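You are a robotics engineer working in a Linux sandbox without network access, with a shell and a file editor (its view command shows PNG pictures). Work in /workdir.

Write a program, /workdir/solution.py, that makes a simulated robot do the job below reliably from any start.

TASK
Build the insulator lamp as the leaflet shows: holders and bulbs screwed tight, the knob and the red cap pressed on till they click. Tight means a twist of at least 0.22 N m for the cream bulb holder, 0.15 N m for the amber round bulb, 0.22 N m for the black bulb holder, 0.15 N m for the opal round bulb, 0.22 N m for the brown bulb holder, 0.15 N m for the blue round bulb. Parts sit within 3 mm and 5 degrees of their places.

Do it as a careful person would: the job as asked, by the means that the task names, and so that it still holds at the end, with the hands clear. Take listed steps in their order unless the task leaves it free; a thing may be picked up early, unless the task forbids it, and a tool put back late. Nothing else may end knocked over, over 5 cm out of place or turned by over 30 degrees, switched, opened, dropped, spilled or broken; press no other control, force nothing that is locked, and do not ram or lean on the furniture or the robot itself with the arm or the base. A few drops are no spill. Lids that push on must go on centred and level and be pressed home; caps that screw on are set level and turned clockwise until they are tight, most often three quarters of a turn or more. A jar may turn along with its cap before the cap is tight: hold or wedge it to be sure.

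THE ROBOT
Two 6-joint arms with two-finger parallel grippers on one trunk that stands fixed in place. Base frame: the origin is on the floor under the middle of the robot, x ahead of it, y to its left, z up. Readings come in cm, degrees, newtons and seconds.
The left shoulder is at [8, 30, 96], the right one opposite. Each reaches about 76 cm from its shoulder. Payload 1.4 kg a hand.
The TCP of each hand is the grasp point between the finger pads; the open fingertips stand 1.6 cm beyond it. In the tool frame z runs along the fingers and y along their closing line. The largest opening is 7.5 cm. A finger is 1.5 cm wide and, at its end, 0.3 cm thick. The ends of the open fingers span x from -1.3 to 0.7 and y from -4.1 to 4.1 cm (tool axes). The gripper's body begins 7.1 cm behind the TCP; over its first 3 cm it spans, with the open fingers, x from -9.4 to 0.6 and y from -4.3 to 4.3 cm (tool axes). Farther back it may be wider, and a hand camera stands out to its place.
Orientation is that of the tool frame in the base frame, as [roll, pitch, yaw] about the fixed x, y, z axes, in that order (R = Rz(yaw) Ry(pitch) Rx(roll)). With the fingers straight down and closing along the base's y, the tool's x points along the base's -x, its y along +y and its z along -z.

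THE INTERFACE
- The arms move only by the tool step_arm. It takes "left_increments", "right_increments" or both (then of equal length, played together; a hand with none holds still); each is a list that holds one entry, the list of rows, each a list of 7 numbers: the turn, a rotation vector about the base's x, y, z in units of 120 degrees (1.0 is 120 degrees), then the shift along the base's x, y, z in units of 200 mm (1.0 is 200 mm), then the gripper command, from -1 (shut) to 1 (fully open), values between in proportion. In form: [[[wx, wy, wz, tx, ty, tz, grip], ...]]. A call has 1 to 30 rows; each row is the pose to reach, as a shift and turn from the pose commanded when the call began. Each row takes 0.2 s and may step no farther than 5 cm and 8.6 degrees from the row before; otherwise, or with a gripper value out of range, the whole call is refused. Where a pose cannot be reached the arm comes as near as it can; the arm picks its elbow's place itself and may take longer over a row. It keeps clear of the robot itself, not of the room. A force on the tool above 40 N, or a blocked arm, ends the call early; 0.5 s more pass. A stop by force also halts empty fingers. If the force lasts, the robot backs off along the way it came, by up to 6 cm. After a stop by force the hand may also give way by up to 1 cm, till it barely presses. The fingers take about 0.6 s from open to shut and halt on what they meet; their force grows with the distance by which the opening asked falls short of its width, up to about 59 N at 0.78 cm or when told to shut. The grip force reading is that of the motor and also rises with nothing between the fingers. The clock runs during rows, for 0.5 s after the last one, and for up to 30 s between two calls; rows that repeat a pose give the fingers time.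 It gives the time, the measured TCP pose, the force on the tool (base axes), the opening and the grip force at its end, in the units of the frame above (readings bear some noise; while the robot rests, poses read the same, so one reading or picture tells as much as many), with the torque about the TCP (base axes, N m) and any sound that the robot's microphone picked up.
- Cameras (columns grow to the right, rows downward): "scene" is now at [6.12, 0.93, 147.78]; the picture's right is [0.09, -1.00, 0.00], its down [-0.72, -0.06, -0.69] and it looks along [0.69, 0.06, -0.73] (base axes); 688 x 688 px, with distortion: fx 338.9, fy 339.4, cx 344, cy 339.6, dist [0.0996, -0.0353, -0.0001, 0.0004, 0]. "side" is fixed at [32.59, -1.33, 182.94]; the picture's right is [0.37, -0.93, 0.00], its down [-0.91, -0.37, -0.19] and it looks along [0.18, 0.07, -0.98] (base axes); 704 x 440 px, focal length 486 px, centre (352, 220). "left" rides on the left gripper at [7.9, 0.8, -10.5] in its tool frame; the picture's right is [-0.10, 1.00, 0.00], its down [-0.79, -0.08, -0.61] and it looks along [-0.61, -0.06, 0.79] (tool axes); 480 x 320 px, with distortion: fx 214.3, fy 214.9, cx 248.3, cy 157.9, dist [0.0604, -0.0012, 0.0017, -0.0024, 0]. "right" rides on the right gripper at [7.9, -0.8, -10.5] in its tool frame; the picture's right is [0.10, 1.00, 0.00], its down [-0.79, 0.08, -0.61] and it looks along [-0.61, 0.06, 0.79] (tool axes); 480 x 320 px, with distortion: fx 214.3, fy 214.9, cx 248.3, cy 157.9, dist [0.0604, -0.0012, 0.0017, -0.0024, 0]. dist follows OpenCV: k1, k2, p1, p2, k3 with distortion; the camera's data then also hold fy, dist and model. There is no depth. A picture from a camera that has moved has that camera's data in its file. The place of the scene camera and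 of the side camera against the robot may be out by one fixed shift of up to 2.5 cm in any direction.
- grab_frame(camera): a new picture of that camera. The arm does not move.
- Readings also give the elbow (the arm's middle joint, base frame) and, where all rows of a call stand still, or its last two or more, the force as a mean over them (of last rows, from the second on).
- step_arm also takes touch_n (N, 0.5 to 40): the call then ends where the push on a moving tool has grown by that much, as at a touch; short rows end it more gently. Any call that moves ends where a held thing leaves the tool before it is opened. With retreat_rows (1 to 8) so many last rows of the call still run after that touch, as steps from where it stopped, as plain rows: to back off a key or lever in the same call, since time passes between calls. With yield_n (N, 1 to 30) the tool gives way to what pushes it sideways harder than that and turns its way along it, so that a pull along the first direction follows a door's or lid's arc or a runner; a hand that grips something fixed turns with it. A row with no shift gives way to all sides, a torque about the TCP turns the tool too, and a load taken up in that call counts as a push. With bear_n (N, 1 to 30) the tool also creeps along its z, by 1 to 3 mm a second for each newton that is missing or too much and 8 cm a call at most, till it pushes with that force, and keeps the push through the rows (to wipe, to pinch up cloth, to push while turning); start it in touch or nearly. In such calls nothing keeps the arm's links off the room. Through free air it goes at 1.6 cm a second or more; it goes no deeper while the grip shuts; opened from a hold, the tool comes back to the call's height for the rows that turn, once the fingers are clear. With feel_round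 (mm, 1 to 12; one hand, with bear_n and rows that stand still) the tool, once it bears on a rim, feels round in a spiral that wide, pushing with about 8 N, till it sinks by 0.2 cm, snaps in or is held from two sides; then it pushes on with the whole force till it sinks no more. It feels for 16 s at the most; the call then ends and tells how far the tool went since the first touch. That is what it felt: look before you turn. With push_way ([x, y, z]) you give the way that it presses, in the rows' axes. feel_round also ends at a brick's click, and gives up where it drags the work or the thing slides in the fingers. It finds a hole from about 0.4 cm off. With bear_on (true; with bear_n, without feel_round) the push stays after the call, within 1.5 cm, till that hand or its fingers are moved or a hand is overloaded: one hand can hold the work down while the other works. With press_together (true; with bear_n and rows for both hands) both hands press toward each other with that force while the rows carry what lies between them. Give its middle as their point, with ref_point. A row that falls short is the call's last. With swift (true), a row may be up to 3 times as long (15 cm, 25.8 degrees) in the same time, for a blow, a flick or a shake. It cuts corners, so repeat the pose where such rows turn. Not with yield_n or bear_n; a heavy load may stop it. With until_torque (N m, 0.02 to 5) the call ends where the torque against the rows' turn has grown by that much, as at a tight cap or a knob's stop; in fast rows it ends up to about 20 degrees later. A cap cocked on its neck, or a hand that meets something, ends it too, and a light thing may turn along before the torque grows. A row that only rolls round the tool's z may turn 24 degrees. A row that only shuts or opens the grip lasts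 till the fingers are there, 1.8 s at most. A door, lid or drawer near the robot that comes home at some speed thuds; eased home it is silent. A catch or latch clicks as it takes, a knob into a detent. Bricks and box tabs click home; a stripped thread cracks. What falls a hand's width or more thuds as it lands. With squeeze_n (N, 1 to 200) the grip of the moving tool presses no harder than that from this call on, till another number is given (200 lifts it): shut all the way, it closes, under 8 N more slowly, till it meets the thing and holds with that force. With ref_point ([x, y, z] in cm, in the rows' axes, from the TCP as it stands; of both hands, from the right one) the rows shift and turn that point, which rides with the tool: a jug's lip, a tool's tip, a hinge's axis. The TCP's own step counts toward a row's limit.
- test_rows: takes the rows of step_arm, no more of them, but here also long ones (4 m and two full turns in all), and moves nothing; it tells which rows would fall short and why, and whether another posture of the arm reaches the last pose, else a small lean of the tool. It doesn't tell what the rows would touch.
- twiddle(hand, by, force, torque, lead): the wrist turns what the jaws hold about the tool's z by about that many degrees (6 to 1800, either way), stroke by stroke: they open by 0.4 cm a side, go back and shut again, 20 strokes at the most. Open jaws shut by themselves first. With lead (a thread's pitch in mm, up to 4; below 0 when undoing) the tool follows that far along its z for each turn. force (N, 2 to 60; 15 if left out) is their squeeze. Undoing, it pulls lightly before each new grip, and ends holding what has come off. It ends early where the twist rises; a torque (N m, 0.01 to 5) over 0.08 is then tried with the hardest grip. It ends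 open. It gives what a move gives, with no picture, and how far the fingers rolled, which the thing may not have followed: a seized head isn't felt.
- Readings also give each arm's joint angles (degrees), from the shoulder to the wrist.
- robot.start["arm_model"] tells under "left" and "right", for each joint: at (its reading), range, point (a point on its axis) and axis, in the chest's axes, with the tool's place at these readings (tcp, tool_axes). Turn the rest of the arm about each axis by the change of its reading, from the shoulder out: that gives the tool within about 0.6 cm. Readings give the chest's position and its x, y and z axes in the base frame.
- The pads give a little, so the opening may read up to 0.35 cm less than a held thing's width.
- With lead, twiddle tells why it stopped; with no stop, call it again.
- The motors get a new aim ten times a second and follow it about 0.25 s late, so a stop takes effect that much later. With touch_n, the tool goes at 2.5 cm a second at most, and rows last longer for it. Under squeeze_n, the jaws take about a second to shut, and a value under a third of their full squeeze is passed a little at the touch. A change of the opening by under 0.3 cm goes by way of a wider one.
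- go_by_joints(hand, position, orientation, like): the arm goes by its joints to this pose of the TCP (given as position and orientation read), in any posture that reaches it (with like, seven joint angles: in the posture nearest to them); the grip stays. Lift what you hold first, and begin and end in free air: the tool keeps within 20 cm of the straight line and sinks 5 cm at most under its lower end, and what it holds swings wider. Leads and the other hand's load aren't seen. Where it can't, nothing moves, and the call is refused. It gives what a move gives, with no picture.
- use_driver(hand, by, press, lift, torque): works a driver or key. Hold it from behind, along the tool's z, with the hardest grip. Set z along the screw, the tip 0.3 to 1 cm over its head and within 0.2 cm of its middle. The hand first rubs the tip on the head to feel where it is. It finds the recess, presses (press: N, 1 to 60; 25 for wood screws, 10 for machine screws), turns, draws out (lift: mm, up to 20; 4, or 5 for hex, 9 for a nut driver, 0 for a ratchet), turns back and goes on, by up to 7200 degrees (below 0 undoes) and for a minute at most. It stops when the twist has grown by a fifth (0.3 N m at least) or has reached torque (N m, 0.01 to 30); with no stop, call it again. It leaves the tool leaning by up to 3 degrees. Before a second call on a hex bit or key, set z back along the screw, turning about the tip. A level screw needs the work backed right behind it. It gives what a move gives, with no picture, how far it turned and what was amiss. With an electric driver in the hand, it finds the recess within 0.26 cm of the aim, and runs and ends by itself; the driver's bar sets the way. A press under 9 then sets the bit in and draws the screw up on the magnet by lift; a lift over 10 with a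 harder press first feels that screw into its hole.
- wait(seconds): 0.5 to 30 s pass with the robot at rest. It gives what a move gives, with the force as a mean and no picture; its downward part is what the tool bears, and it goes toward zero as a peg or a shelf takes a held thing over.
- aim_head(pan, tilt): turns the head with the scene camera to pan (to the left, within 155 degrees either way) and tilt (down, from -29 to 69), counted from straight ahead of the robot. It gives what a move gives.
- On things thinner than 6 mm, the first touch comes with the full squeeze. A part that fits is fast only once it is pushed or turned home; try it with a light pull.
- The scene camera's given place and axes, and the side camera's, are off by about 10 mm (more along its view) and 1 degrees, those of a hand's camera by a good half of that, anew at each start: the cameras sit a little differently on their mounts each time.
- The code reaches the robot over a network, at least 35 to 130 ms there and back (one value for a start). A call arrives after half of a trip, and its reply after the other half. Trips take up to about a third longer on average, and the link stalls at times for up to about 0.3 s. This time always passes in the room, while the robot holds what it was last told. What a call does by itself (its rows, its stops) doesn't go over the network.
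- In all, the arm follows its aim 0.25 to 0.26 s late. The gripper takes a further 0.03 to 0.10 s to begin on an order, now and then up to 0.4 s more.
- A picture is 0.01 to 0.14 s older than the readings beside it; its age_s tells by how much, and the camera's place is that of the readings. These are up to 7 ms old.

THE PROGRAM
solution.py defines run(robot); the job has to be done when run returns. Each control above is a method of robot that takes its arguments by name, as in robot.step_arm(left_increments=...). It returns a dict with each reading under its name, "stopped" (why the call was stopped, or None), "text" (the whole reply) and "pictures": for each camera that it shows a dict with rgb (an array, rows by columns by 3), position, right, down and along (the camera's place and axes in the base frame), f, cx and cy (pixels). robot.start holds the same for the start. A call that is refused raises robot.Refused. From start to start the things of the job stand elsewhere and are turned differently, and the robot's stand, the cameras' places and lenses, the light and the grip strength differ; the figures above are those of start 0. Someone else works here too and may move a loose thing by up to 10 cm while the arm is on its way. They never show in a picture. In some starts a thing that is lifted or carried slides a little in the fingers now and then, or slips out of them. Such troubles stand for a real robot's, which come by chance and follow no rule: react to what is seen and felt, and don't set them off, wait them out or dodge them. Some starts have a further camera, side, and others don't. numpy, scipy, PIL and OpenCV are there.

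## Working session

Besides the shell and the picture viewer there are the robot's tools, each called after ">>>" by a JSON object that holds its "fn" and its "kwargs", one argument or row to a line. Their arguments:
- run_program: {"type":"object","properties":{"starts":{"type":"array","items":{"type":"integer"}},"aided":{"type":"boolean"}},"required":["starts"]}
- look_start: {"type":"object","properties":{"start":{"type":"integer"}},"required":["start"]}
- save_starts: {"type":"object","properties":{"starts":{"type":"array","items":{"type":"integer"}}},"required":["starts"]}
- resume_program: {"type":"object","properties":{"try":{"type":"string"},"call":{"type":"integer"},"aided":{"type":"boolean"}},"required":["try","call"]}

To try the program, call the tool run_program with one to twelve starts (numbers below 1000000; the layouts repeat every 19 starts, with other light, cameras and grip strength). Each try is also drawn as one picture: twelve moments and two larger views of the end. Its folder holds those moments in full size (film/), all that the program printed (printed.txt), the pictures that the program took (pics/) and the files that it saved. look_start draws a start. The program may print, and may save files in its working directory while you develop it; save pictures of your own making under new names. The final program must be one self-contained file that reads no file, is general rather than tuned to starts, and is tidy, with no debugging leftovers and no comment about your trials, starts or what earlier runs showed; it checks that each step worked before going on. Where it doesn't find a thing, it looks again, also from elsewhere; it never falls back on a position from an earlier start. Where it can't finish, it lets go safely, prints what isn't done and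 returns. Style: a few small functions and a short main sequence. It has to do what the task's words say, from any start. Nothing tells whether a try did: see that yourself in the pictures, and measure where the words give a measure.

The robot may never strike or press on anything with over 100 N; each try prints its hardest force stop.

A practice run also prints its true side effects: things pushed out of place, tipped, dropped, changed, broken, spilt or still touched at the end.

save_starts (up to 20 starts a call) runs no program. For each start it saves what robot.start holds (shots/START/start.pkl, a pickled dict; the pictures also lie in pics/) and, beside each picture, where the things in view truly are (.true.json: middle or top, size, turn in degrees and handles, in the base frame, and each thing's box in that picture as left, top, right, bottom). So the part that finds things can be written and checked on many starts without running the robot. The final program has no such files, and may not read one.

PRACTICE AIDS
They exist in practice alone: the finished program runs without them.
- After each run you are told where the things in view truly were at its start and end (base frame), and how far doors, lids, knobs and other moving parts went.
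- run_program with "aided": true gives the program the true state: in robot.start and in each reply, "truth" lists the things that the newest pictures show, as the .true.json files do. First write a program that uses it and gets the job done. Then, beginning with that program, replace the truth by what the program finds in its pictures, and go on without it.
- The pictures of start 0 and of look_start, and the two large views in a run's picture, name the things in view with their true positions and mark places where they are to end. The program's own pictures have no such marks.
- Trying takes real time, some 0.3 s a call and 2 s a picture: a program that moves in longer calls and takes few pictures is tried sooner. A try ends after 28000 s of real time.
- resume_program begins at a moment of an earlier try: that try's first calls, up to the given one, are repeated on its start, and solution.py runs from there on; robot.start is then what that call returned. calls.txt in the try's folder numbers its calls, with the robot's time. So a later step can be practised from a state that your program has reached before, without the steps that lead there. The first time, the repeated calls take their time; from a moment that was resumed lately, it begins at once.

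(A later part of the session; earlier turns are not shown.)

```bash
cd /workdir && cat src/b_world.py
```

```text
# ---------------------------------------------------------------- where everything is

def spread(*sigma):
    return np.diag(np.square(sigma, dtype=float))


def sliding(T, shift, turn):
    """The covariance of a thing at T that may have slid and turned on the table."""
    along = adjoint(inv(T) @ pose(T[:3, 3]))
    return along @ spread(shift, shift, 0, 0, 0, turn) @ along.T


class Belief:
    """A Kalman filter over the small errors of all frames: arms, cameras, the base and the parts."""

    def __init__(self):
        self.cov = np.zeros((0, 0))
        self.frames = []

    def add(self, frame, sigma):
        n = len(self.cov)
        self.cov = np.pad(self.cov, (0, len(sigma)))
        self.frames.append(frame)
        slots = np.arange(n, n + len(sigma))
        self.loosen(slots, spread(*sigma))
        return slots

    def loosen(self, slots, noise):
        self.cov[np.ix_(slots, slots)] += noise

    def save(self):
        return self.cov.copy(), [copy.copy(frame) for frame in self.frames]

    def restore(self, saved):
        self.cov = saved[0].copy()
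        for frame, old in zip(self.frames, saved[1]):
            vars(frame).update(vars(old))

    def tie(self, slots, rows, noise):
        """These errors become the given combinations of the present ones, plus noise."""
        self.cov[slots] = rows @ self.cov
        self.cov[:, slots] = self.cov @ rows.T
        self.loosen(slots, noise)

    def update(self, H, information, pull):
        gain = self.cov @ H.T @ inv(np.eye(len(H)) + information @ H @ self.cov @ H.T)
        step = gain @ pull
        self.cov -= gain @ information @ (H @ self.cov)
        self.cov = (self.cov + self.cov.T) / 2
        for frame in self.frames:
            frame.correct(step[frame.slots])


class Frame:
    """Something with an uncertain pose on its parent, or in the room if it has none."""

    def __init__(self, belief, origin, sigma=(0,) * 6, parent=None, solids=()):
        self.belief, self.origin, self.parent, self.solids = belief, origin, parent, solids
        self.slots = belief.add(self, sigma)

    def pose(self):
        return self.parent.pose() @ self.origin if self.parent else self.origin

    def jacobian(self):
        J = self.parent.jacobian() if self.parent else np.zeros((6, len(self.belief.cov)))
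        J[:, self.slots] += adjoint(self.pose())
        return J

    def against(self, other):
        """How the errors move this frame against another one, in its own axes."""
        return adjoint(inv(self.pose())) @ (self.jacobian() - (other.jacobian() if other else 0))

    def correct(self, step):
        self.origin = self.origin @ pose(step[:3], step[3:])

    def loosen(self, noise):
        self.belief.loosen(self.slots, noise)

    def attach(self, parent, origin, noise, keep=(0,) * 6):
        """Moves to a new parent; of its errors, those marked in keep go along."""
        rows = adjoint(inv(origin) @ (inv(parent.pose()) if parent else np.eye(4)) @ self.pose()) @ self.against(parent)
        self.belief.tie(self.slots, rows * np.array(keep)[:, None], noise)
        self.parent, self.origin = parent, origin


class Thing(Frame):
    """The base, the rack or a part. Until it is seen it is kept out of the way, on the floor."""

    def __init__(self, belief, name, solids):
        super().__init__(belief, pose(), solids=solids)
        self.name, self.kind, self.shape = name, kind_of(name), solids[0]
        self.seen, self.sure, self.lost, self.last_seen, self.step = False, False, False, None, None

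    def foot(self):
        return self.pose()[:3, 3]

    def stands(self):
        return self.pose()[2, 2] > 0.9

    def lose(self):
        if self.sure:
            self.last_seen = self.pose()
        self.seen, self.sure, self.lost, self.step = False, False, True, None
        if self.parent:
            self.attach(None, pose(), spread(*[0] * 6))


class Camera(Frame):
    table_colour = np.float32([172, 142, 110])


class Wrist:
    """The true tool frame of an arm: its read joints plus their offsets, sag and play, and a shift."""
    PLAY = np.array([0.08, 0.08, 0.08, 0.15, 0.15, 0.15])

    def __init__(self, belief, side, read):
        self.belief, self.side = belief, side
        self.errors = np.r_[np.zeros(6), 0, 0.014, 0.017, 0.028, 0.028, 0.028, np.zeros(9)]
        sigma = np.r_[0.7, 0.7, 0.7, 3, 3, 3, 0, 0.006, 0.008, 0.015, 0.015, 0.015, self.PLAY, 0, 0, 0]
        self.slots = belief.add(self, sigma)
        home = aim(shoulder(side) + [24, 0, 1], 0, 0)
        self.joints = joints_for(side, home)
        self.read(home)
        self.correct(np.r_[np.zeros(18), home[:3, 3] - self.pose()[:3, 3]])
        belief.tie(self.slots[18:], -(adjoint(pose(-home[:3, 3])) @ self.jacobian())[:3], spread(0.4, 0.4, 0.4))
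        self.read(read)

    @staticmethod
    def levers(joints):
        """The lever of the hand's weight about each joint."""
        _, upper, elbow, wrist, side, _ = np.moveaxis(joints * DEG, -1, 0)
        pitch = upper + elbow + wrist
        hand = (WRIST + 8 * np.cos(side)) * np.sin(pitch) + np.cos(pitch)
        forearm = hand + FOREARM * np.sin(upper + elbow)
        return np.stack([0 * hand, forearm + UPPER_ARM * np.sin(upper), forearm, hand, -8 * np.sin(side) * -np.cos(pitch), 0 * hand], -1)

    def read(self, read):
        """Takes a new reading; the play of each joint that has moved is known less well."""
        joints = joints_for(self.side, read)
        travel = abs(joints - self.joints)
        self.joints, self.reading = joints, read
        kept = np.exp(-travel / 2)
        play = self.slots[12:18]
        self.belief.tie(play, np.eye(len(self.belief.cov))[play] * kept[:, None], np.diag(self.PLAY ** 2 * (1 - kept ** 2)))
        self.belief.loosen(self.slots[:6], np.diag(0.004 ** 2 * travel))
        self.correct(np.r_[np.zeros(12), self.errors[12:18] * (kept - 1), np.zeros(3)])

    def correct(self, step):
        self.errors = self.errors + step
        self.frames = self.frames_for(self.joints)

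    def frames_for(self, joints):
        true = joints + self.errors[:6] + self.errors[6:12] * self.levers(joints) + self.errors[12:18]
        return pose(self.errors[18:]) @ np.array(chain(self.side, true))

    def pose(self):
        return self.frames[-1]

    def jacobian(self):
        axes = np.array([F[:3, :3] @ axis for F, (_, axis) in zip(self.frames, LINKS)])
        turns = np.c_[np.cross(self.frames[:6, :3, 3], axes) * DEG, axes].T
        J = np.zeros((6, len(self.belief.cov)))
        J[:, self.slots] = np.c_[turns, turns * self.levers(self.joints), turns, np.eye(6, 3)]
        return J

    def joints_for(self, T):
        """What the joints read when the tool truly is at T."""
        joints = joints_for(self.side, pose(-self.errors[18:]) @ T) - self.errors[:6] - self.errors[12:18]
        return joints - self.errors[6:12] * self.levers(joints)


# ---------------------------------------------------------------- pictures

Fit = namedtuple("Fit", "seen_from information pull quality share pixels")
MARGIN = 45


def camera_pose(picture):
    axes = np.transpose([picture["right"], picture["down"], picture["along"]])
    return pose(picture["position"], Rotation.from_matrix(axes).as_rotvec(degrees=True))


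def padded(image):
    return cv2.copyMakeBorder(image, *[MARGIN] * 4, cv2.BORDER_CONSTANT)


def windows(image, pixels, reach):
    """The squares of a padded image round these pixels."""
    return [image[v - reach:v + reach + 1, u - reach:u + reach + 1] for u, v in np.rint(pixels).astype(int) + MARGIN]


class View:
    """A picture, the frame of the camera that took it and the things that may show in it."""

    def __init__(self, picture, camera, things, last_row=None):
        self.camera, self.things, self.fits = camera, things, {}
        self.focal = np.array([picture["f"], picture.get("fy", picture["f"])])
        self.middle = np.array([picture["cx"], picture["cy"]])
        self.dist = picture.get("dist", np.zeros(5))
        self.rgb = cv2.GaussianBlur(picture["rgb"].astype(np.float32), (0, 0), 0.6)
        self.size = np.array([self.rgb.shape[1], last_row or self.rgb.shape[0]])
        self.shade = cv2.GaussianBlur(self.rgb.mean(2), (0, 0), 2) + 30
        grey = self.rgb.mean(2, keepdims=True)
        self.vivid = grey + 2.5 * (self.rgb - grey)
        gx, gy = (cv2.Sobel(self.vivid, -1, *d) / (8 * self.shade[..., None]) for d in ((1, 0), (0, 1)))
        xx, yy, xy = (cv2.GaussianBlur((a * b).sum(2), (0, 0), 0.8) for a, b in ((gx, gx), (gy, gy), (gx, gy)))
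        self.slopes = padded(np.dstack([xx - yy, 2 * xy, xx + yy]) / (xx + yy + 0.05 ** 2)[..., None])

    def project(self, points):
        """The pixels of points given in the camera's frame."""
        xy = points[..., :2] / np.maximum(points[..., 2:], 0.5)
        r2 = np.minimum((xy * xy).sum(-1, keepdims=True), 2.5)
        k1, k2, p1, p2 = self.dist[:4]
        gain = 1 + k1 * r2 + k2 * r2 * r2 + 2 * (xy @ [p2, p1])[..., None]
        return (xy * gain + r2 * [p2, p1]) * self.focal + self.middle

    def within(self, points, border=4):
        pixels = self.project(points)
        return (points[..., 2] > 3) & (pixels > border).all(-1) & (pixels < self.size - border - 1).all(-1)

    def sample(self, image, points):
        """The values of an image at a grid of points of the room."""
        return cv2.remap(image, np.float32(self.project(apply(inv(self.camera.pose()), points))), None, cv2.INTER_LINEAR)

    def points_at(self, pixels, height):
        """The points of the room at this height that show at these pixels."""
        rays = np.c_[(pixels - self.middle) / self.focal, np.ones(len(pixels))]
        for _ in range(4):
            rays[:, :2] += 0.85 * (pixels - self.project(rays)) / self.focal
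        T = self.camera.pose()
        rays = rays @ T[:3, :3].T
        return T[:3, 3] + rays * (height - T[2, 3]) / np.minimum(rays[:, 2:], -1e-3)

    def covered(self, points):
        return np.any([self.hidden(points, thing, thing.pose(), 0.4) for thing in self.things] + [np.zeros(len(points))], axis=0)

    def balance(self, spots):
        """Gives each pixel its redness, blueness and brightness against the table, which is bare at these spots."""
        spots = spots[self.within(apply(inv(self.camera.pose()), spots))]
        spots = spots[::len(spots) // 150 + 1]
        spots = spots[~self.covered(spots)]
        if len(spots) > 12:
            self.camera.table_colour = np.median(self.sample(self.rgb, spots[None])[0], axis=0)
        red, green, blue = cv2.split(np.log((self.rgb + 12) / (self.camera.table_colour + 12)))
        self.tint = np.dstack([red - green, blue - green, (red + green + blue) / 3])

    def hidden(self, points, thing, T, margin):
        """Which of these points of the room a thing hides that stands at T."""
        starts = apply(inv(T), points)
        rays = self.eye_for(T) - starts
        rays, lengths = unit(rays), norm(rays, axis=1)
        hidden = np.zeros(len(points), bool)
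        for solid in thing.solids:
            along = ((solid.centre - starts) * rays).sum(1)
            near = (norm(starts + rays * along[:, None] - solid.centre, axis=1) < solid.extent) & ~hidden
            if near.any():
                steps = along[near, None] + np.arange(-solid.extent, solid.extent, 0.3)
                inside = solid.distance(starts[near, None] + rays[near, None] * steps[..., None]) < margin
                hidden[near] = (inside & (steps > 0.25) & (steps < lengths[near, None])).any(1)
        return hidden

    def eye_for(self, T):
        return apply(inv(T), self.camera.pose()[:3, 3])

    def edges(self, thing, T):
        """The edge pieces that a thing standing at T would show if nothing else were there, in its own frame."""
        middles, spans = (np.vstack(each) for each in zip(*[solid.edges(self.eye_for(T)) for solid in thing.solids]))
        shown = ~self.hidden(apply(T, middles), thing, T, -0.03)
        return middles[shown], spans[shown]

    def unhidden(self, thing, points):
        """Which of these points on a thing lie in the picture with no other thing before them."""
        shown = self.within(apply(inv(self.camera.pose()), points))
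        for other in self.things:
            if other is not thing and shown.any():
                shown[shown] = ~self.hidden(points[shown], other, other.pose(), 0.1)
        return shown

    def outline(self, thing, T):
        """Those of its edge pieces that do show, and their share."""
        middles, spans = self.edges(thing, T)
        shown = self.unhidden(thing, apply(T, middles))
        return middles[shown], spans[shown], shown.mean()

    def trace(self, seen_from, middles, spans):
        """Pixels, normals and lengths of edge pieces."""
        pixels = self.project(apply(seen_from, middles))
        tangents = self.project(apply(seen_from, middles + spans)) - pixels
        return pixels, unit(tangents)[:, ::-1] * [1, -1], norm(tangents, axis=1)

    def motion(self, seen_from, points):
        """How the pixels of a thing's points move with a small motion of the thing."""
        moves = [np.tile(axis, (len(points), 1)) for axis in (X, Y, Z)] + [np.cross(axis, points) * DEG for axis in (X, Y, Z)]
        pixels = self.project(apply(seen_from, points))
        return np.moveaxis(self.project(apply(seen_from, points + np.array(moves) * 0.01)) - pixels, 0, -1) * 100

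    def overlap(self, pixels, normals, lengths, reach):
        """How well an outline lies on the picture's edges, for every shift within reach."""
        a, b = normals.T
        wanted = np.float32(np.c_[a * a - b * b, 2 * a * b, np.full(len(a), 0.2)] * (lengths / lengths.sum())[:, None])
        return sum(window @ w for window, w in zip(windows(self.slopes, pixels, reach), wanted))

    def best_shift(self, pixels, normals, lengths, cov):
        """The shift in the picture, plausible under cov, that lays an outline best on the edges."""
        reach = int(min(3.5 * np.sqrt(np.linalg.eigvalsh(cov)[1]) + 1, MARGIN))
        shifts = np.dstack(np.meshgrid(*[np.arange(-reach, reach + 1)] * 2))
        score = self.overlap(pixels, normals, lengths, reach) - 0.015 * (shifts @ inv(cov) * shifts).sum(2)
        return shifts.reshape(-1, 2)[score.argmax()]

    def edge_offsets(self, pixels, normals, reach):
        """How far along its normal each piece's edge lies, and how clear that edge is."""
        steps = np.arange(-reach - 1.5, reach + 1.6, 0.5)
        spots = (pixels[:, None, None] + normals[:, None, None] * steps[:, None, None]
                 + (normals[:, ::-1] * [1, -1])[:, None, None] * np.array([-1, 0, 1])[:, None]).astype(np.float32)
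        strip = cv2.remap(self.vivid, spots.reshape(len(pixels), -1, 2), None, cv2.INTER_CUBIC, borderMode=cv2.BORDER_REPLICATE)
        strip = strip.reshape(len(pixels), -1, 3, 3).mean(2)
        u, v = np.clip(pixels, 0, self.size - 1).astype(int).T
        rise = norm(strip[:, 4:] - strip[:, :-4], axis=2) / self.shade[v, u, None]
        before, here, after = rise[:, :-2], rise[:, 1:-1], rise[:, 2:]
        merit = ((here >= before) & (here > after)) * here / (here + 0.25) * np.exp(-1.4 * (steps[3:-3] / reach) ** 2)
        at = np.arange(len(pixels)), merit.argmax(1)
        fine = 0.25 * (before[at] - after[at]) / np.minimum(before[at] - 2 * here[at] + after[at], -1e-6)
        return steps[3:-3][at[1]] + np.clip(fine, -0.5, 0.5), (merit[at] > 0) * np.clip((here[at] - 0.06) / 0.18, 0, 1)

    def fit(self, thing, T, cov):
        """Fits a thing, expected at T with this covariance, to the edges of the picture."""
        middles, spans, share = self.outline(thing, T)
        if len(middles) < (12 if share > 0.12 else 30):
            return None
        seen_from = inv(self.camera.pose()) @ T
        G = self.motion(seen_from, middles.mean(0)[None])[0]
        spread = G @ cov @ G.T + np.eye(2)
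        move = cov @ G.T @ solve(spread, self.best_shift(*self.trace(seen_from, middles, spans), spread))
        for reach in (4, 3, 2, 2):
            moved = seen_from @ pose(move[:3], move[3:])
            pixels, normals, lengths = self.trace(moved, middles, spans)
            offsets, clear = self.edge_offsets(pixels, normals, reach)
            rows = np.einsum("ni,nij->nj", normals, self.motion(moved, middles))
            misses = offsets + rows @ move
            for _ in range(3):
                weights = clear * lengths / max(4, lengths.sum() / 40) / (0.3 + (4 / reach * (misses - rows @ move)) ** 2 / 4)
                information, pull = (rows.T * weights) @ rows, (rows.T * weights) @ misses
                move = cov @ solve(np.eye(6) + information @ cov, pull)
        quality = np.average(clear * np.exp(-(misses - rows @ move) ** 2), weights=lengths)
        return Fit(seen_from @ pose(move[:3], move[3:]), information, pull, quality, share, pixels)

    def absorb(self, thing, fit):
        """Corrects the belief by a fit, which is trusted least for the distance of a small thing."""
        sight = self.eye_for(thing.pose())
        bias = spread(*[0.0018 * norm(sight)] * 3, 0.1, 0.1, 0.1)
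        bias[:3, :3] += np.outer(sight, sight) * (0.02 / thing.solids[0].extent) ** 2
        damping = inv(np.eye(6) + fit.information @ bias)
        thing.belief.update(thing.against(self.camera), damping @ fit.information, damping @ fit.pull)

    def track(self, thing, least=0.45):
        """Fits a thing where it is expected, and corrects the belief by it if it is there."""
        H = thing.against(self.camera)
        fit = self.fit(thing, thing.pose(), H @ thing.belief.cov @ H.T)
        if fit and fit.quality > least:
            self.absorb(thing, fit)
        return fit

    def enter(self, thing, T):
        """Takes a thing into the belief that this picture shows on the table at T."""
        thing.attach(None, T, sliding(T, 5, 10))
        thing.seen, thing.step = True, None
        if thing not in self.things:
            self.things.append(thing)
        depth = np.r_[unit(self.eye_for(T)) * 0.12 * thing.shape.extent, 0, 0, 0]
        fit = self.fit(thing, T, sliding(T, 0.2, 1) + np.outer(depth, depth))
        if fit:
            self.absorb(thing, fit)

    def track_all(self, things):
        """Tracks many things, keeps the corrections that most of them agree on, and tells how well they agree."""
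        belief = self.camera.belief
        back = inv(self.camera.pose())
        things = sorted(things, key=lambda thing: norm(apply(back @ thing.pose(), thing.shape.centre) - 20 * Z))
        saved, best = belief.save(), (-1, None, {})
        for attempt in range(4):
            fits = {thing: self.track(thing) for thing in things}
            things = [thing for thing in things if fits[thing]]
            agreement = np.mean([fits[thing].quality for thing in things]) if things else 1
            if agreement > best[0] + 0.02:
                best = agreement, belief.save(), fits
            if agreement > 0.62 or attempt + 1 >= len(things):
                break
            belief.restore(saved)
            things = things[1:] + things[:1]
        belief.restore(best[1] if best[0] > 0.4 else saved)
        self.fits = {thing: fit for thing, fit in best[2].items() if fit}
        return best[0]
```

```bash
cd /workdir && cat src/e_plan.py src/z_dev.py dev/r0.py mk.sh
```

```text
# ---------------------------------------------------------------- room for the hands

def cloud(corners, spacing):
    """Points on all lines between the corners of a solid."""
    corners = np.array(corners, float)
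    points = np.vstack([np.linspace(a, b, int(norm(a - b) / spacing) + 2) for a in corners for b in corners])
    return points[np.unique(np.rint(points / spacing), axis=0, return_index=True)[1]]


def balls(points, radius):
    return np.c_[points, np.full(len(points), radius)]


FINGER = balls(np.vstack([FINGER_CORNERS, cloud(FINGER_CORNERS, 1.0)]), 0)
PALM = np.vstack([
    balls(cloud([(x, y, z) for x in (-8.6, -0.2) for y in (-3.7, 3.7) for z in (-7.9, -9.5)], 1.7), 1.0),
    balls([(-4.4, 0, -12), (-4.4, 0, -16)], 4.2),
    balls([(2.5, 0, -11), (5.5, 0, -11.5), (8.4, -0.8, -11.2), (8.4, 0.8, -11.2)], 1.7)])
OWN_BODY = [0, 0, 1, 0, 16.5, 41, 2, 88.5]
SIGHT = np.linspace((7.9, 0, -10.5), (1.8, 0, -1.8), 6)
BERTH = {"bulb": 0.7, "holder": 0.3}


def hand_balls(opening):
    one = FINGER + [0, opening / 2, 0, 0]
    return np.vstack([one, one * [1, -1, 1, 1], PALM])


def footprint(T, solid, berth=0.0):
    """An upright rounded box round a solid at T: x, y, its heading's cosine and sine, half sizes, rounding and top."""
    centre, axis = apply(T, solid.centre), T[:3, 2]
    if isinstance(solid, Block):
        return [*centre[:2], *T[:2, 0], *solid.half[:2], 0, centre[2] + solid.half[2]]
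    lean = norm(axis[:2])
    return [*centre[:2], *unit(axis[:2] + 1e-6), lean * solid.height / 2, 0, solid.radius + berth,
            centre[2] + abs(axis[2]) * solid.height / 2 + lean * solid.radius + berth / 2]


class Room:
    """The things that an arm has to keep clear of, now or once some steps are built."""

    def __init__(self, cell, *leave_out, built=()):
        boxes = [OWN_BODY] + [footprint(seat_of(cell, step), SHAPES[kind_of(step.name)]) for step in built]
        for thing in [cell.base, cell.rack] + cell.parts:
            berth = BERTH.get(thing.kind, 0) if thing.stands() and not thing.parent else 0
            boxes += [footprint(thing.pose(), solid, berth) for solid in thing.solids if thing not in leave_out]
        self.boxes, self.bench = np.array(boxes), cell.bench

    def gaps(self, spheres):
        """The least gap between these spheres and each thing, the table and what leans at its back."""
        x, y, z, radius = spheres.T
        boxes = self.boxes[self.boxes[:, 7] > (z - radius).min() - 3]
        cx, cy, c, s, a, b, rounding, top = boxes.T[..., None]
        along, across = abs((x - cx) * c + (y - cy) * s) - a, abs((y - cy) * c - (x - cx) * s) - b
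        aside = np.hypot(np.maximum(along, 0), np.maximum(across, 0)) + np.minimum(np.maximum(along, across), 0) - rounding
        back = np.maximum(self.bench.at(self.bench.to_back, spheres[:, :3]) + 0.25 * np.maximum(z - TABLE - 8, 0), z - TABLE - 30)
        return np.r_[(np.maximum(aside, z - top) - radius).min(1), (z - radius).min() - TABLE, (back - radius).min()]

    def arm_gaps(self, arm, tool, joints, hand):
        """The gaps round an arm with the spheres hand on its tool."""
        heading, upper, elbow = joints[:3] * DEG
        lengths = np.linspace(0, FOREARM, 6)
        out, up = (UPPER_ARM * f(upper) + lengths * f(upper + elbow) for f in (np.sin, np.cos))
        forearm = shoulder(arm.side) + np.c_[np.outer(out + 2, [np.cos(heading), np.sin(heading)]), up]
        return self.gaps(np.vstack([np.c_[apply(tool, hand[:, :3]), hand[:, 3]], balls(forearm, 4.2)]))

    def costs(self, arm, tools, opening, lift, only_least=False):
        """How awkward it is to come down to each of these poses; infinite if it is out of reach or touches something."""
        joints = arm.wrist.joints_for(np.array([tools, raised(tools, lift)]))
        stretch = 2.5 * np.exp((LOWEST[2] - np.maximum(joints[..., 2].min(0), 0)) / 14)
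        joints[1, :, 2] += 10
        spare, slant = np.minimum(joints - LOWEST, HIGHEST - joints).min(axis=(0, 2)), abs(tools[:, 2, 1])
        strain = 3 * np.exp(-np.maximum(spare, 0) / 6) + stretch + norm(joints[0, :, 4:], axis=1) / 200 + 2 * slant
        for T in arm.shunned:
            strain += 3 * np.exp(-np.square(norm((tools - T)[:, :3] @ [0, 0, -12, 1], axis=1) / 6))
        costs, hand = np.full(len(tools), np.inf), hand_balls(opening)
        for k in sorted(np.nonzero((spare > 1) & (slant < 0.5))[0], key=strain.__getitem__):
            if only_least and strain[k] > costs.min() - 0.05:
                break
            gaps = self.arm_gaps(arm, raised(tools[k], 0.5), joints[0, k], hand)
            if gaps.min() > 0.3:
                blind = self.gaps(balls(apply(raised(tools[k], lift - 4), SIGHT), 0.4)).min() < 0
                costs[k] = strain[k] + 4 * np.exp(-np.square(gaps / 0.9)).sum() + 2 * blind
        return costs


def travel(arm, target):
    """Takes the arm to a pose, over all that is in the way; the other arm makes room first."""
    if arm.cell.busy not in (None, arm):
        park(arm.cell.busy)
    arm.cell.busy = arm
    room, hand = Room(arm.cell, arm.held), hand_balls(max(arm.opening, arm.reading("width")))
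    if arm.held:
        rim = Round.SPOKES[::6] * arm.held.shape.radius
        hand = np.vstack([hand, balls(apply(arm.held.origin, np.vstack([rim, rim + Z * arm.held.shape.height, [0, 0, 0]])), 0)])

    def gap(path):
        return min(room.arm_gaps(arm, arm.wrist.frames_for(joints)[-1], joints, hand).min()
                   for a, b in zip(path, path[1:]) for joints in np.linspace(a, b, int(abs(b - a).max() / 2.5) + 2))

    def via(T, height, inward):
        way = (shoulder(arm.side) - T[:3, 3]) * [1, 1, 0]
        shift = unit(way) * np.clip(norm(way) - 32, 0, inward) + Z * max(height - T[2, 3], 0)
        return np.clip(eased(arm.wrist.joints_for(pose(shift) @ T)), LOWEST, HIGHEST)

    start, end = arm.wrist.joints, arm.wrist.joints_for(target)
    wanted = min(2.5, 0.8 * gap([start, start]), 0.8 * gap([end, end]))
    best = -np.inf, None
    for height, inward in [(0, 0), (12, 0), (16, 0), (20, 0), (16, 8), (24, 0), (22, 8), (29, 0), (28, 8), (34, 5), (34, 15)]:
        path = [start, via(arm.pose(), TABLE + height, inward), via(target, TABLE + height, inward), end]
        best = max(best, (min(gap(path), gap(path[1:3]) - (height > 0)), path), key=lambda each: each[0])
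        if best[0] >= wanted:
            break
    if best[0] < wanted: log('  tight travel %.1f of %.1f' % (best[0], wanted)) #D
    arm.run(best[1][1:], ease=4)


def home(side):
    return aim([15, 52 * SIDE[side], 100], 68 * SIDE[side], 0)


def park(arm):
    travel(arm, home(arm.side))
    arm.cell.busy = None


# ---------------------------------------------------------------- choosing holds

# Heights above a part's foot at which the pads may take it, the better one first.
HOLDS = {"cup": [0.95], "insulator": [1.0, 2.8], "sleeve": [1.5, 2.4], "collar": [0.95], "holder": [2.6, 4.3],
         "bulb": [4.7, 5.6], "knob": [1.1], "cap": [1.0], "rod": [3.5, 6.5, 8.5]}
SCREWED = {"holder": 1620, "bulb": 860}
PRESSED = ("cap", "knob")
PAD = np.array([0.2, 0, 1.0])
HOVER = 6
SPINS = np.array([pose(turn=-Z * angle) for angle in range(0, 360, 5)])
Hold = namedtuple("Hold", "cost arm grip")


def grips(kind, tilts=range(-130, 230, 5)):
    """Poses of the tool against a part, each with what it costs to depart from the usual one."""
    return [(aim(Z * height, 0, tilt) @ pose(-PAD), abs(tilt - 30) / 60 + np.clip(tilt - 40, 0, 40) / 20 / height + 0.4 * k)
            for k, height in enumerate(HOLDS[kind]) for tilt in tilts]


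def opening_for(part, play=0.6):
    return 2 * (part.shape.radius + play)


def best_hold(room, arm, opening, at, grip, lift=HOVER, sweep=0):
    """The best way round for a grip on something that is at a pose and is to be turned clockwise by sweep."""
    tools = at @ SPINS @ grip
    if tools[:, 2, 2].min() > -0.1 or (tools[:, 2, :3] @ PALM[:, :3].T + tools[:, 2, 3:] - PALM[:, 3]).min(1).max() < TABLE - 0.2:
        return Hold(np.inf, arm, grip)
    costs = room.costs(arm, tools, opening, lift, only_least=not sweep)
    costs = np.mean([np.roll(costs, -k) for k in range(sweep // 5 + 1)], axis=0)
    return Hold(costs.min(), arm, SPINS[costs.argmin()] @ grip)


def seat_of(cell, step):
    return cell.base.pose() @ pose(PEGS[step.peg].at + Z * step.seat)


def entry_of(step):
    """How far above its seat a part meets its peg."""
    return 2.8 if kind_of(step.name) == "bulb" else PEGS[step.peg].height - step.seat


def seat_hold(room, arm, part, step, grip):
    return best_hold(room, arm, opening_for(part), seat_of(arm.cell, step), grip, entry_of(step) + 3, 40 * (part.kind in SCREWED))


def free_spots(cell, origin, margin, most):
    """Poses on the bare table with room all round, the nearest to origin first."""
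    bench = cell.bench
    spots = CELLS[::2, ::2][bench.distance_to(~bench.bare)[::2, ::2] > margin]
    chosen = []
    for spot in spots[np.argsort(norm(spots - origin, axis=1))]:
        if len(chosen) < most and spot[0] > 26 and all(norm(spot - other) > 5 for other in chosen):
            if cell.free(spot, margin) and SLAB.distance(apply(inv(cell.site), spot + 2 * Z)) > margin:
                chosen.append(spot)
    return [pose(spot) for spot in chosen]


def sockets(cell):
    """The poses of bulbs that stand in the rack."""
    return [cell.rack.pose() @ pose(hole.at + 0.5 * Z) for hole in HOLES if cell.rack.seen]


def upright_rests(cell, part):
    """Where a part can be stood for a while: a bulb in the rack, all others on the table within reach of both hands."""
    if part.kind == "bulb":
        return sockets(cell)
    return free_spots(cell, [32, 0, TABLE], 4, 8) + [spot for side in SIDE for spot in free_spots(cell, shoulder(side) + 28 * X, 4, 2)]


def lying_rests(cell, part):
    return [spot @ stance for side in SIDE for spot in free_spots(cell, shoulder(side) + 32 * X, 6, 2) for stance in lying(part.kind, 45)]


class Ways:
    """All ways of holding a part, with either arm, and what each of them costs at a place."""

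    def __init__(self, cell, part, room):
        self.cell, self.part, self.room = cell, part, room
        self.ways = [(arm, grip) for arm in cell.arms for grip, _ in grips(part.kind)]
        self.extra = np.array([extra for _ in cell.arms for _, extra in grips(part.kind)])

    def hold(self, k, at):
        arm, grip = self.ways[k]
        return best_hold(self.room, arm, opening_for(self.part), at, grip)

    def costs_at(self, at):
        return np.array([self.hold(k, at).cost for k in range(len(self.ways))])

    def costs_on(self, step):
        return np.array([seat_hold(self.room, arm, self.part, step, grip).cost for arm, grip in self.ways]) + self.extra


def plan_fetch(cell, step, part, by_way_of_table=False):
    """The cost and the hold for picking a part up, and where it must be put down to change hands or grips, if at all."""
    ways = Ways(cell, part, Room(cell, part))
    fetch, place = ways.costs_at(part.pose()) + ways.extra / 3, ways.costs_on(step)
    onward, rests = place + 1000 * by_way_of_table, [None] * len(place)
    for rest in upright_rests(cell, part) + ([] if part.stands() else lying_rests(cell, part)):
        if (fetch + onward).min() > fetch.min() + place.min() + (3.5 if rest[2, 2] > 0.9 else 12):
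            there = ways.costs_at(rest)
            leaning = np.minimum(np.roll(there, 3), np.roll(there, -3)) + (3 if rest[2, 2] > 0.9 and part.kind != "bulb" else np.inf)
            via = np.minimum(there, leaning) + 2 + (there + np.minimum(onward, place)).min()
            rests = [rest if new < old else kept for new, old, kept in zip(via, onward, rests)]
            onward = np.minimum(onward, via)
    k = (fetch + onward).argmin()
    return (fetch + onward)[k], ways.hold(k, part.pose()), rests[k]


def cost_later(cell, part, *leave_out):
    """What it will cost to pick a part up when its turn has come and the steps before are built."""
    turn = STEPS.index(LAST_STEP[part.name])
    gone = [other for other in cell.parts if STEPS.index(LAST_STEP[other.name]) < turn or other.parent]
    return Ways(cell, part, Room(cell, part, *gone, *leave_out, built=STEPS[:turn])).costs_at(part.pose()).min()


def plan_shift(cell, part):
    """The shift of the base over bare table that best makes room for a part, and what fetching that part then costs."""
    origin, best = cell.base.origin, (None, np.inf)
    loose = Room(cell, cell.base, *[each for each in cell.parts if each.parent])
    rim = balls(apply(origin, SLAB.pieces[0] * [1, 1, 0]), 0)
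    wanted = np.minimum(loose.gaps(rim) - 0.2, 1.5)
    for shift in np.vstack([length * Round.SPOKES[10:39:2] for length in (4, 7)]):
        if all((loose.gaps(rim + [*shift * share, 0]) > wanted).all() for share in (0.3, 0.6, 1)):
            cell.base.origin = pose(shift) @ origin
            cost = Ways(cell, part, Room(cell, part)).costs_at(part.pose()).min() + norm(shift) / 5 - shift[0] / 10
            best = min(best, (shift, cost), key=lambda each: each[1])
    cell.base.origin = origin
    return best


def plan_stroke(cell, part):
    """The hold from which a part on its peg can be turned far and safely, and that angle."""
    room, best = Room(cell, part), (np.inf, None, 0)
    for arm in cell.arms:
        for grip, extra in grips(part.kind, range(10, 81, 10)):
            costs = room.costs(arm, part.pose() @ SPINS @ grip, opening_for(part), HOVER)
            for sweep in range(30, 151, 10):
                window = np.array([np.roll(costs, -k) for k in range(sweep // 5 + 1)])
                totals = window.mean(0) + 0.3 * window.max(0) + 250 / sweep + extra / 2 + 0.2 * (arm is not cell.busy)
                if totals.min() < best[0]:
                    best = totals.min(), Hold(totals.min(), arm, SPINS[totals.argmin()] @ grip), sweep
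    return best[1:]


# ---- DEV harness
import pickle, time, os, glob, traceback
np.set_printoptions(precision=2,suppress=True,linewidth=200)
_LOG=open('dbg.txt','w'); _TRACE=open('trace.pkl','wb')
def log(*a):
    _LOG.write(' '.join(map(str,a))+'\n'); _LOG.flush()
class Spy:
    def __init__(s,robot): s.r=robot; s.start=robot.start; s.Refused=robot.Refused; s.n=0; s.truth=robot.start.get('truth'); s.pics=0
    def __getattr__(s,k):
        f=getattr(s.r,k)
        def g(**kw):
            r=f(**kw); s.n+=1
            pickle.dump((s.n,k,kw,{a:b for a,b in r.items() if a not in('pictures','text','truth','arm_model')},k=='grab_frame' and camera_pose(r['pictures'][kw['camera']])),_TRACE); _TRACE.flush()
            if k=='grab_frame':
                s.truth=r.get('truth'); s.pic=r['pictures'][kw['camera']]; s.pics+=1
            else:
                ex=[l for l in r['text'].split('\n') if l.strip() and not l.startswith(('stops so far','clock','left_','right_','chest','head','left joints','right joints')) and 'torque grew' not in l]
                if ex: log(f'   #{s.n} >',' / '.join(ex)[:300])
            return r
        return g
def state(arm):
    return f"#{arm.cell.robot.n} t{arm.cell.reply['clock']:.0f} F{arm.reading('force')} T{arm.reading('wrist_torque')} w{arm.reading('width')} g{arm.reading('gripper_force')}"
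def short(n): return n.replace(' bulb holder',' holder').replace(' round','').replace('oak lamp ','')
def truth_of(cell,name,near):
    c=[t for t in cell.robot.truth or [] if short(t['name'])==name]
    return min(c,key=lambda t:norm(np.array(t['centre'])-near)) if c else None
def tr(cell,part):
    t=truth_of(cell,part.name,part.foot()); b=truth_of(cell,'base',part.foot())
    if not t: return ''
    e=apply(part.pose(),part.shape.centre)-t['centre']
    return f"err{e} tilt {t['tilt']} z {t['foot_top_z'][0]}"+(f" base err{cell.base.foot()[:2]-b['centre'][:2]}" if b else '')
def tilt_yaw(T): v=T[:3,1]; yaw=np.degrees(np.arctan2(-v[0],v[1])); return 'tilt %.0f yaw %.0f'%(np.degrees(np.arctan2(T[:2,2]@[np.cos(yaw*DEG),np.sin(yaw*DEG)],-T[2,2])),yaw)
def snap(view,name,s=2):
    im=cv2.resize(np.clip(view.rgb,0,255).astype(np.uint8),None,fx=s,fy=s,interpolation=cv2.INTER_CUBIC)
    for t in view.things:
        m,sp,sh=view.outline(t,t.pose())
        for u,v in (view.project(apply(inv(view.camera.pose())@t.pose(),m))+.5)*s-.5: cv2.circle(im,(int(round(u)),int(round(v))),0,(255,0,255),-1)
    cv2.imwrite(name+'.jpg',im[:,:,::-1])
def qs(view): return ' '.join('%s%.0f'%(t.name[0]+t.kind[0],f.quality*100) for t,f in view.fits.items() if t.parent or t.name=='base')+' n%d'%len(view.fits)
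def dev_held(arm,view,o,q,better):
    part=arm.held; d=inv(o)@part.origin; cell=arm.cell; snap(view,f'v{cell.robot.n}')
    log(f'  held #{cell.robot.n} q %.2f/%.2f'%(q,better),'moved',d[:3,3],rotvec(d)[:2],'axis',part.pose()[:2,2]/DEG,tr(cell,part),qs(view))
def dev_look(arm,view,part):
    cell=arm.cell; snap(view,f'v{cell.robot.n}'); f=view.fits.get(part)
    log(f'  look #{cell.robot.n}',f and 'q %.2f m %.2f s %.2f'%(f.quality,merit(view,part,f),f.share),part.origin[:3,3],tr(cell,part),qs(view))
DROP={}; STEP=[0]
def dev_lifted(arm):
    if DROP.pop(STEP[0],None) is not None:
        log('DEV DROP',arm.held.name); o=arm.opening; arm.opening=7.5; arm.cell.call('step_arm',**{arm.side+'_increments':[[[0,0,0,0,0,0,1.0]]]}); arm.cell.call('wait',seconds=1); arm.jaws(0)
CLASSES=('Cell','Arm','Thing','Frame','Camera','Wrist','Belief','Round','Block','Bench','Step')
def checkpoint(cell,name):
    robot=cell.robot; cell.robot=None; rep=cell.reply; cell.reply={k:v for k,v in rep.items() if k!='pictures'}
    class P(pickle.Pickler):
        def persistent_id(s,o):
            return o.__name__ if isinstance(o,type) and globals().get(o.__name__) is o and o.__name__ in CLASSES else None
    with open(f'ck_{name}_{robot.n}.pkl','wb') as f: P(f).dump((robot.n,cell))
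    cell.robot=robot; cell.reply=rep; log('CHECKPOINT',name,'call',robot.n,'clock',rep['clock'])
def restore(robot,path):
    class U(pickle.Unpickler):
        def persistent_load(s,n): return globals()[n]
    robot.n,cell=U(open(path,'rb')).load(); cell.robot=robot; log('restored',cell.reply['clock'],robot.start.get('clock')); return cell
def dev_run(robot,steps,ck=None):
    pickle.dump({k:v for k,v in robot.start.items()},open('start.pkl','wb')); robot=Spy(robot); t0=time.time()
    try:
        if ck: cell=restore(robot,ck)
        else: cell=Cell(robot); persist(cell,survey); log(cell.arms[0].wrist.errors[:6],cell.arms[1].wrist.errors[:6])
        for k in steps:
            STEP[0]=k; log('======',k,STEPS[k],'real %.0f'%(time.time()-t0)); checkpoint(cell,k)
            if not persist(cell,do_step,STEPS[k]): print('FAILED',k); log('FAILED',k); break
        checkpoint(cell,'end'); persist(cell,clear_hands); snap(cell.glance(),'end'); log('END',cell.reply['clock'],'real %.0f'%(time.time()-t0))
    except Exception: log(traceback.format_exc()); print('CRASH')
def run(robot):
    dev_run(robot,range(17))
#!/bin/bash
cd /workdir; cat src/[a-y]_*.py src/z_dev.py "$@" > solution.py; python -m py_compile solution.py
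```

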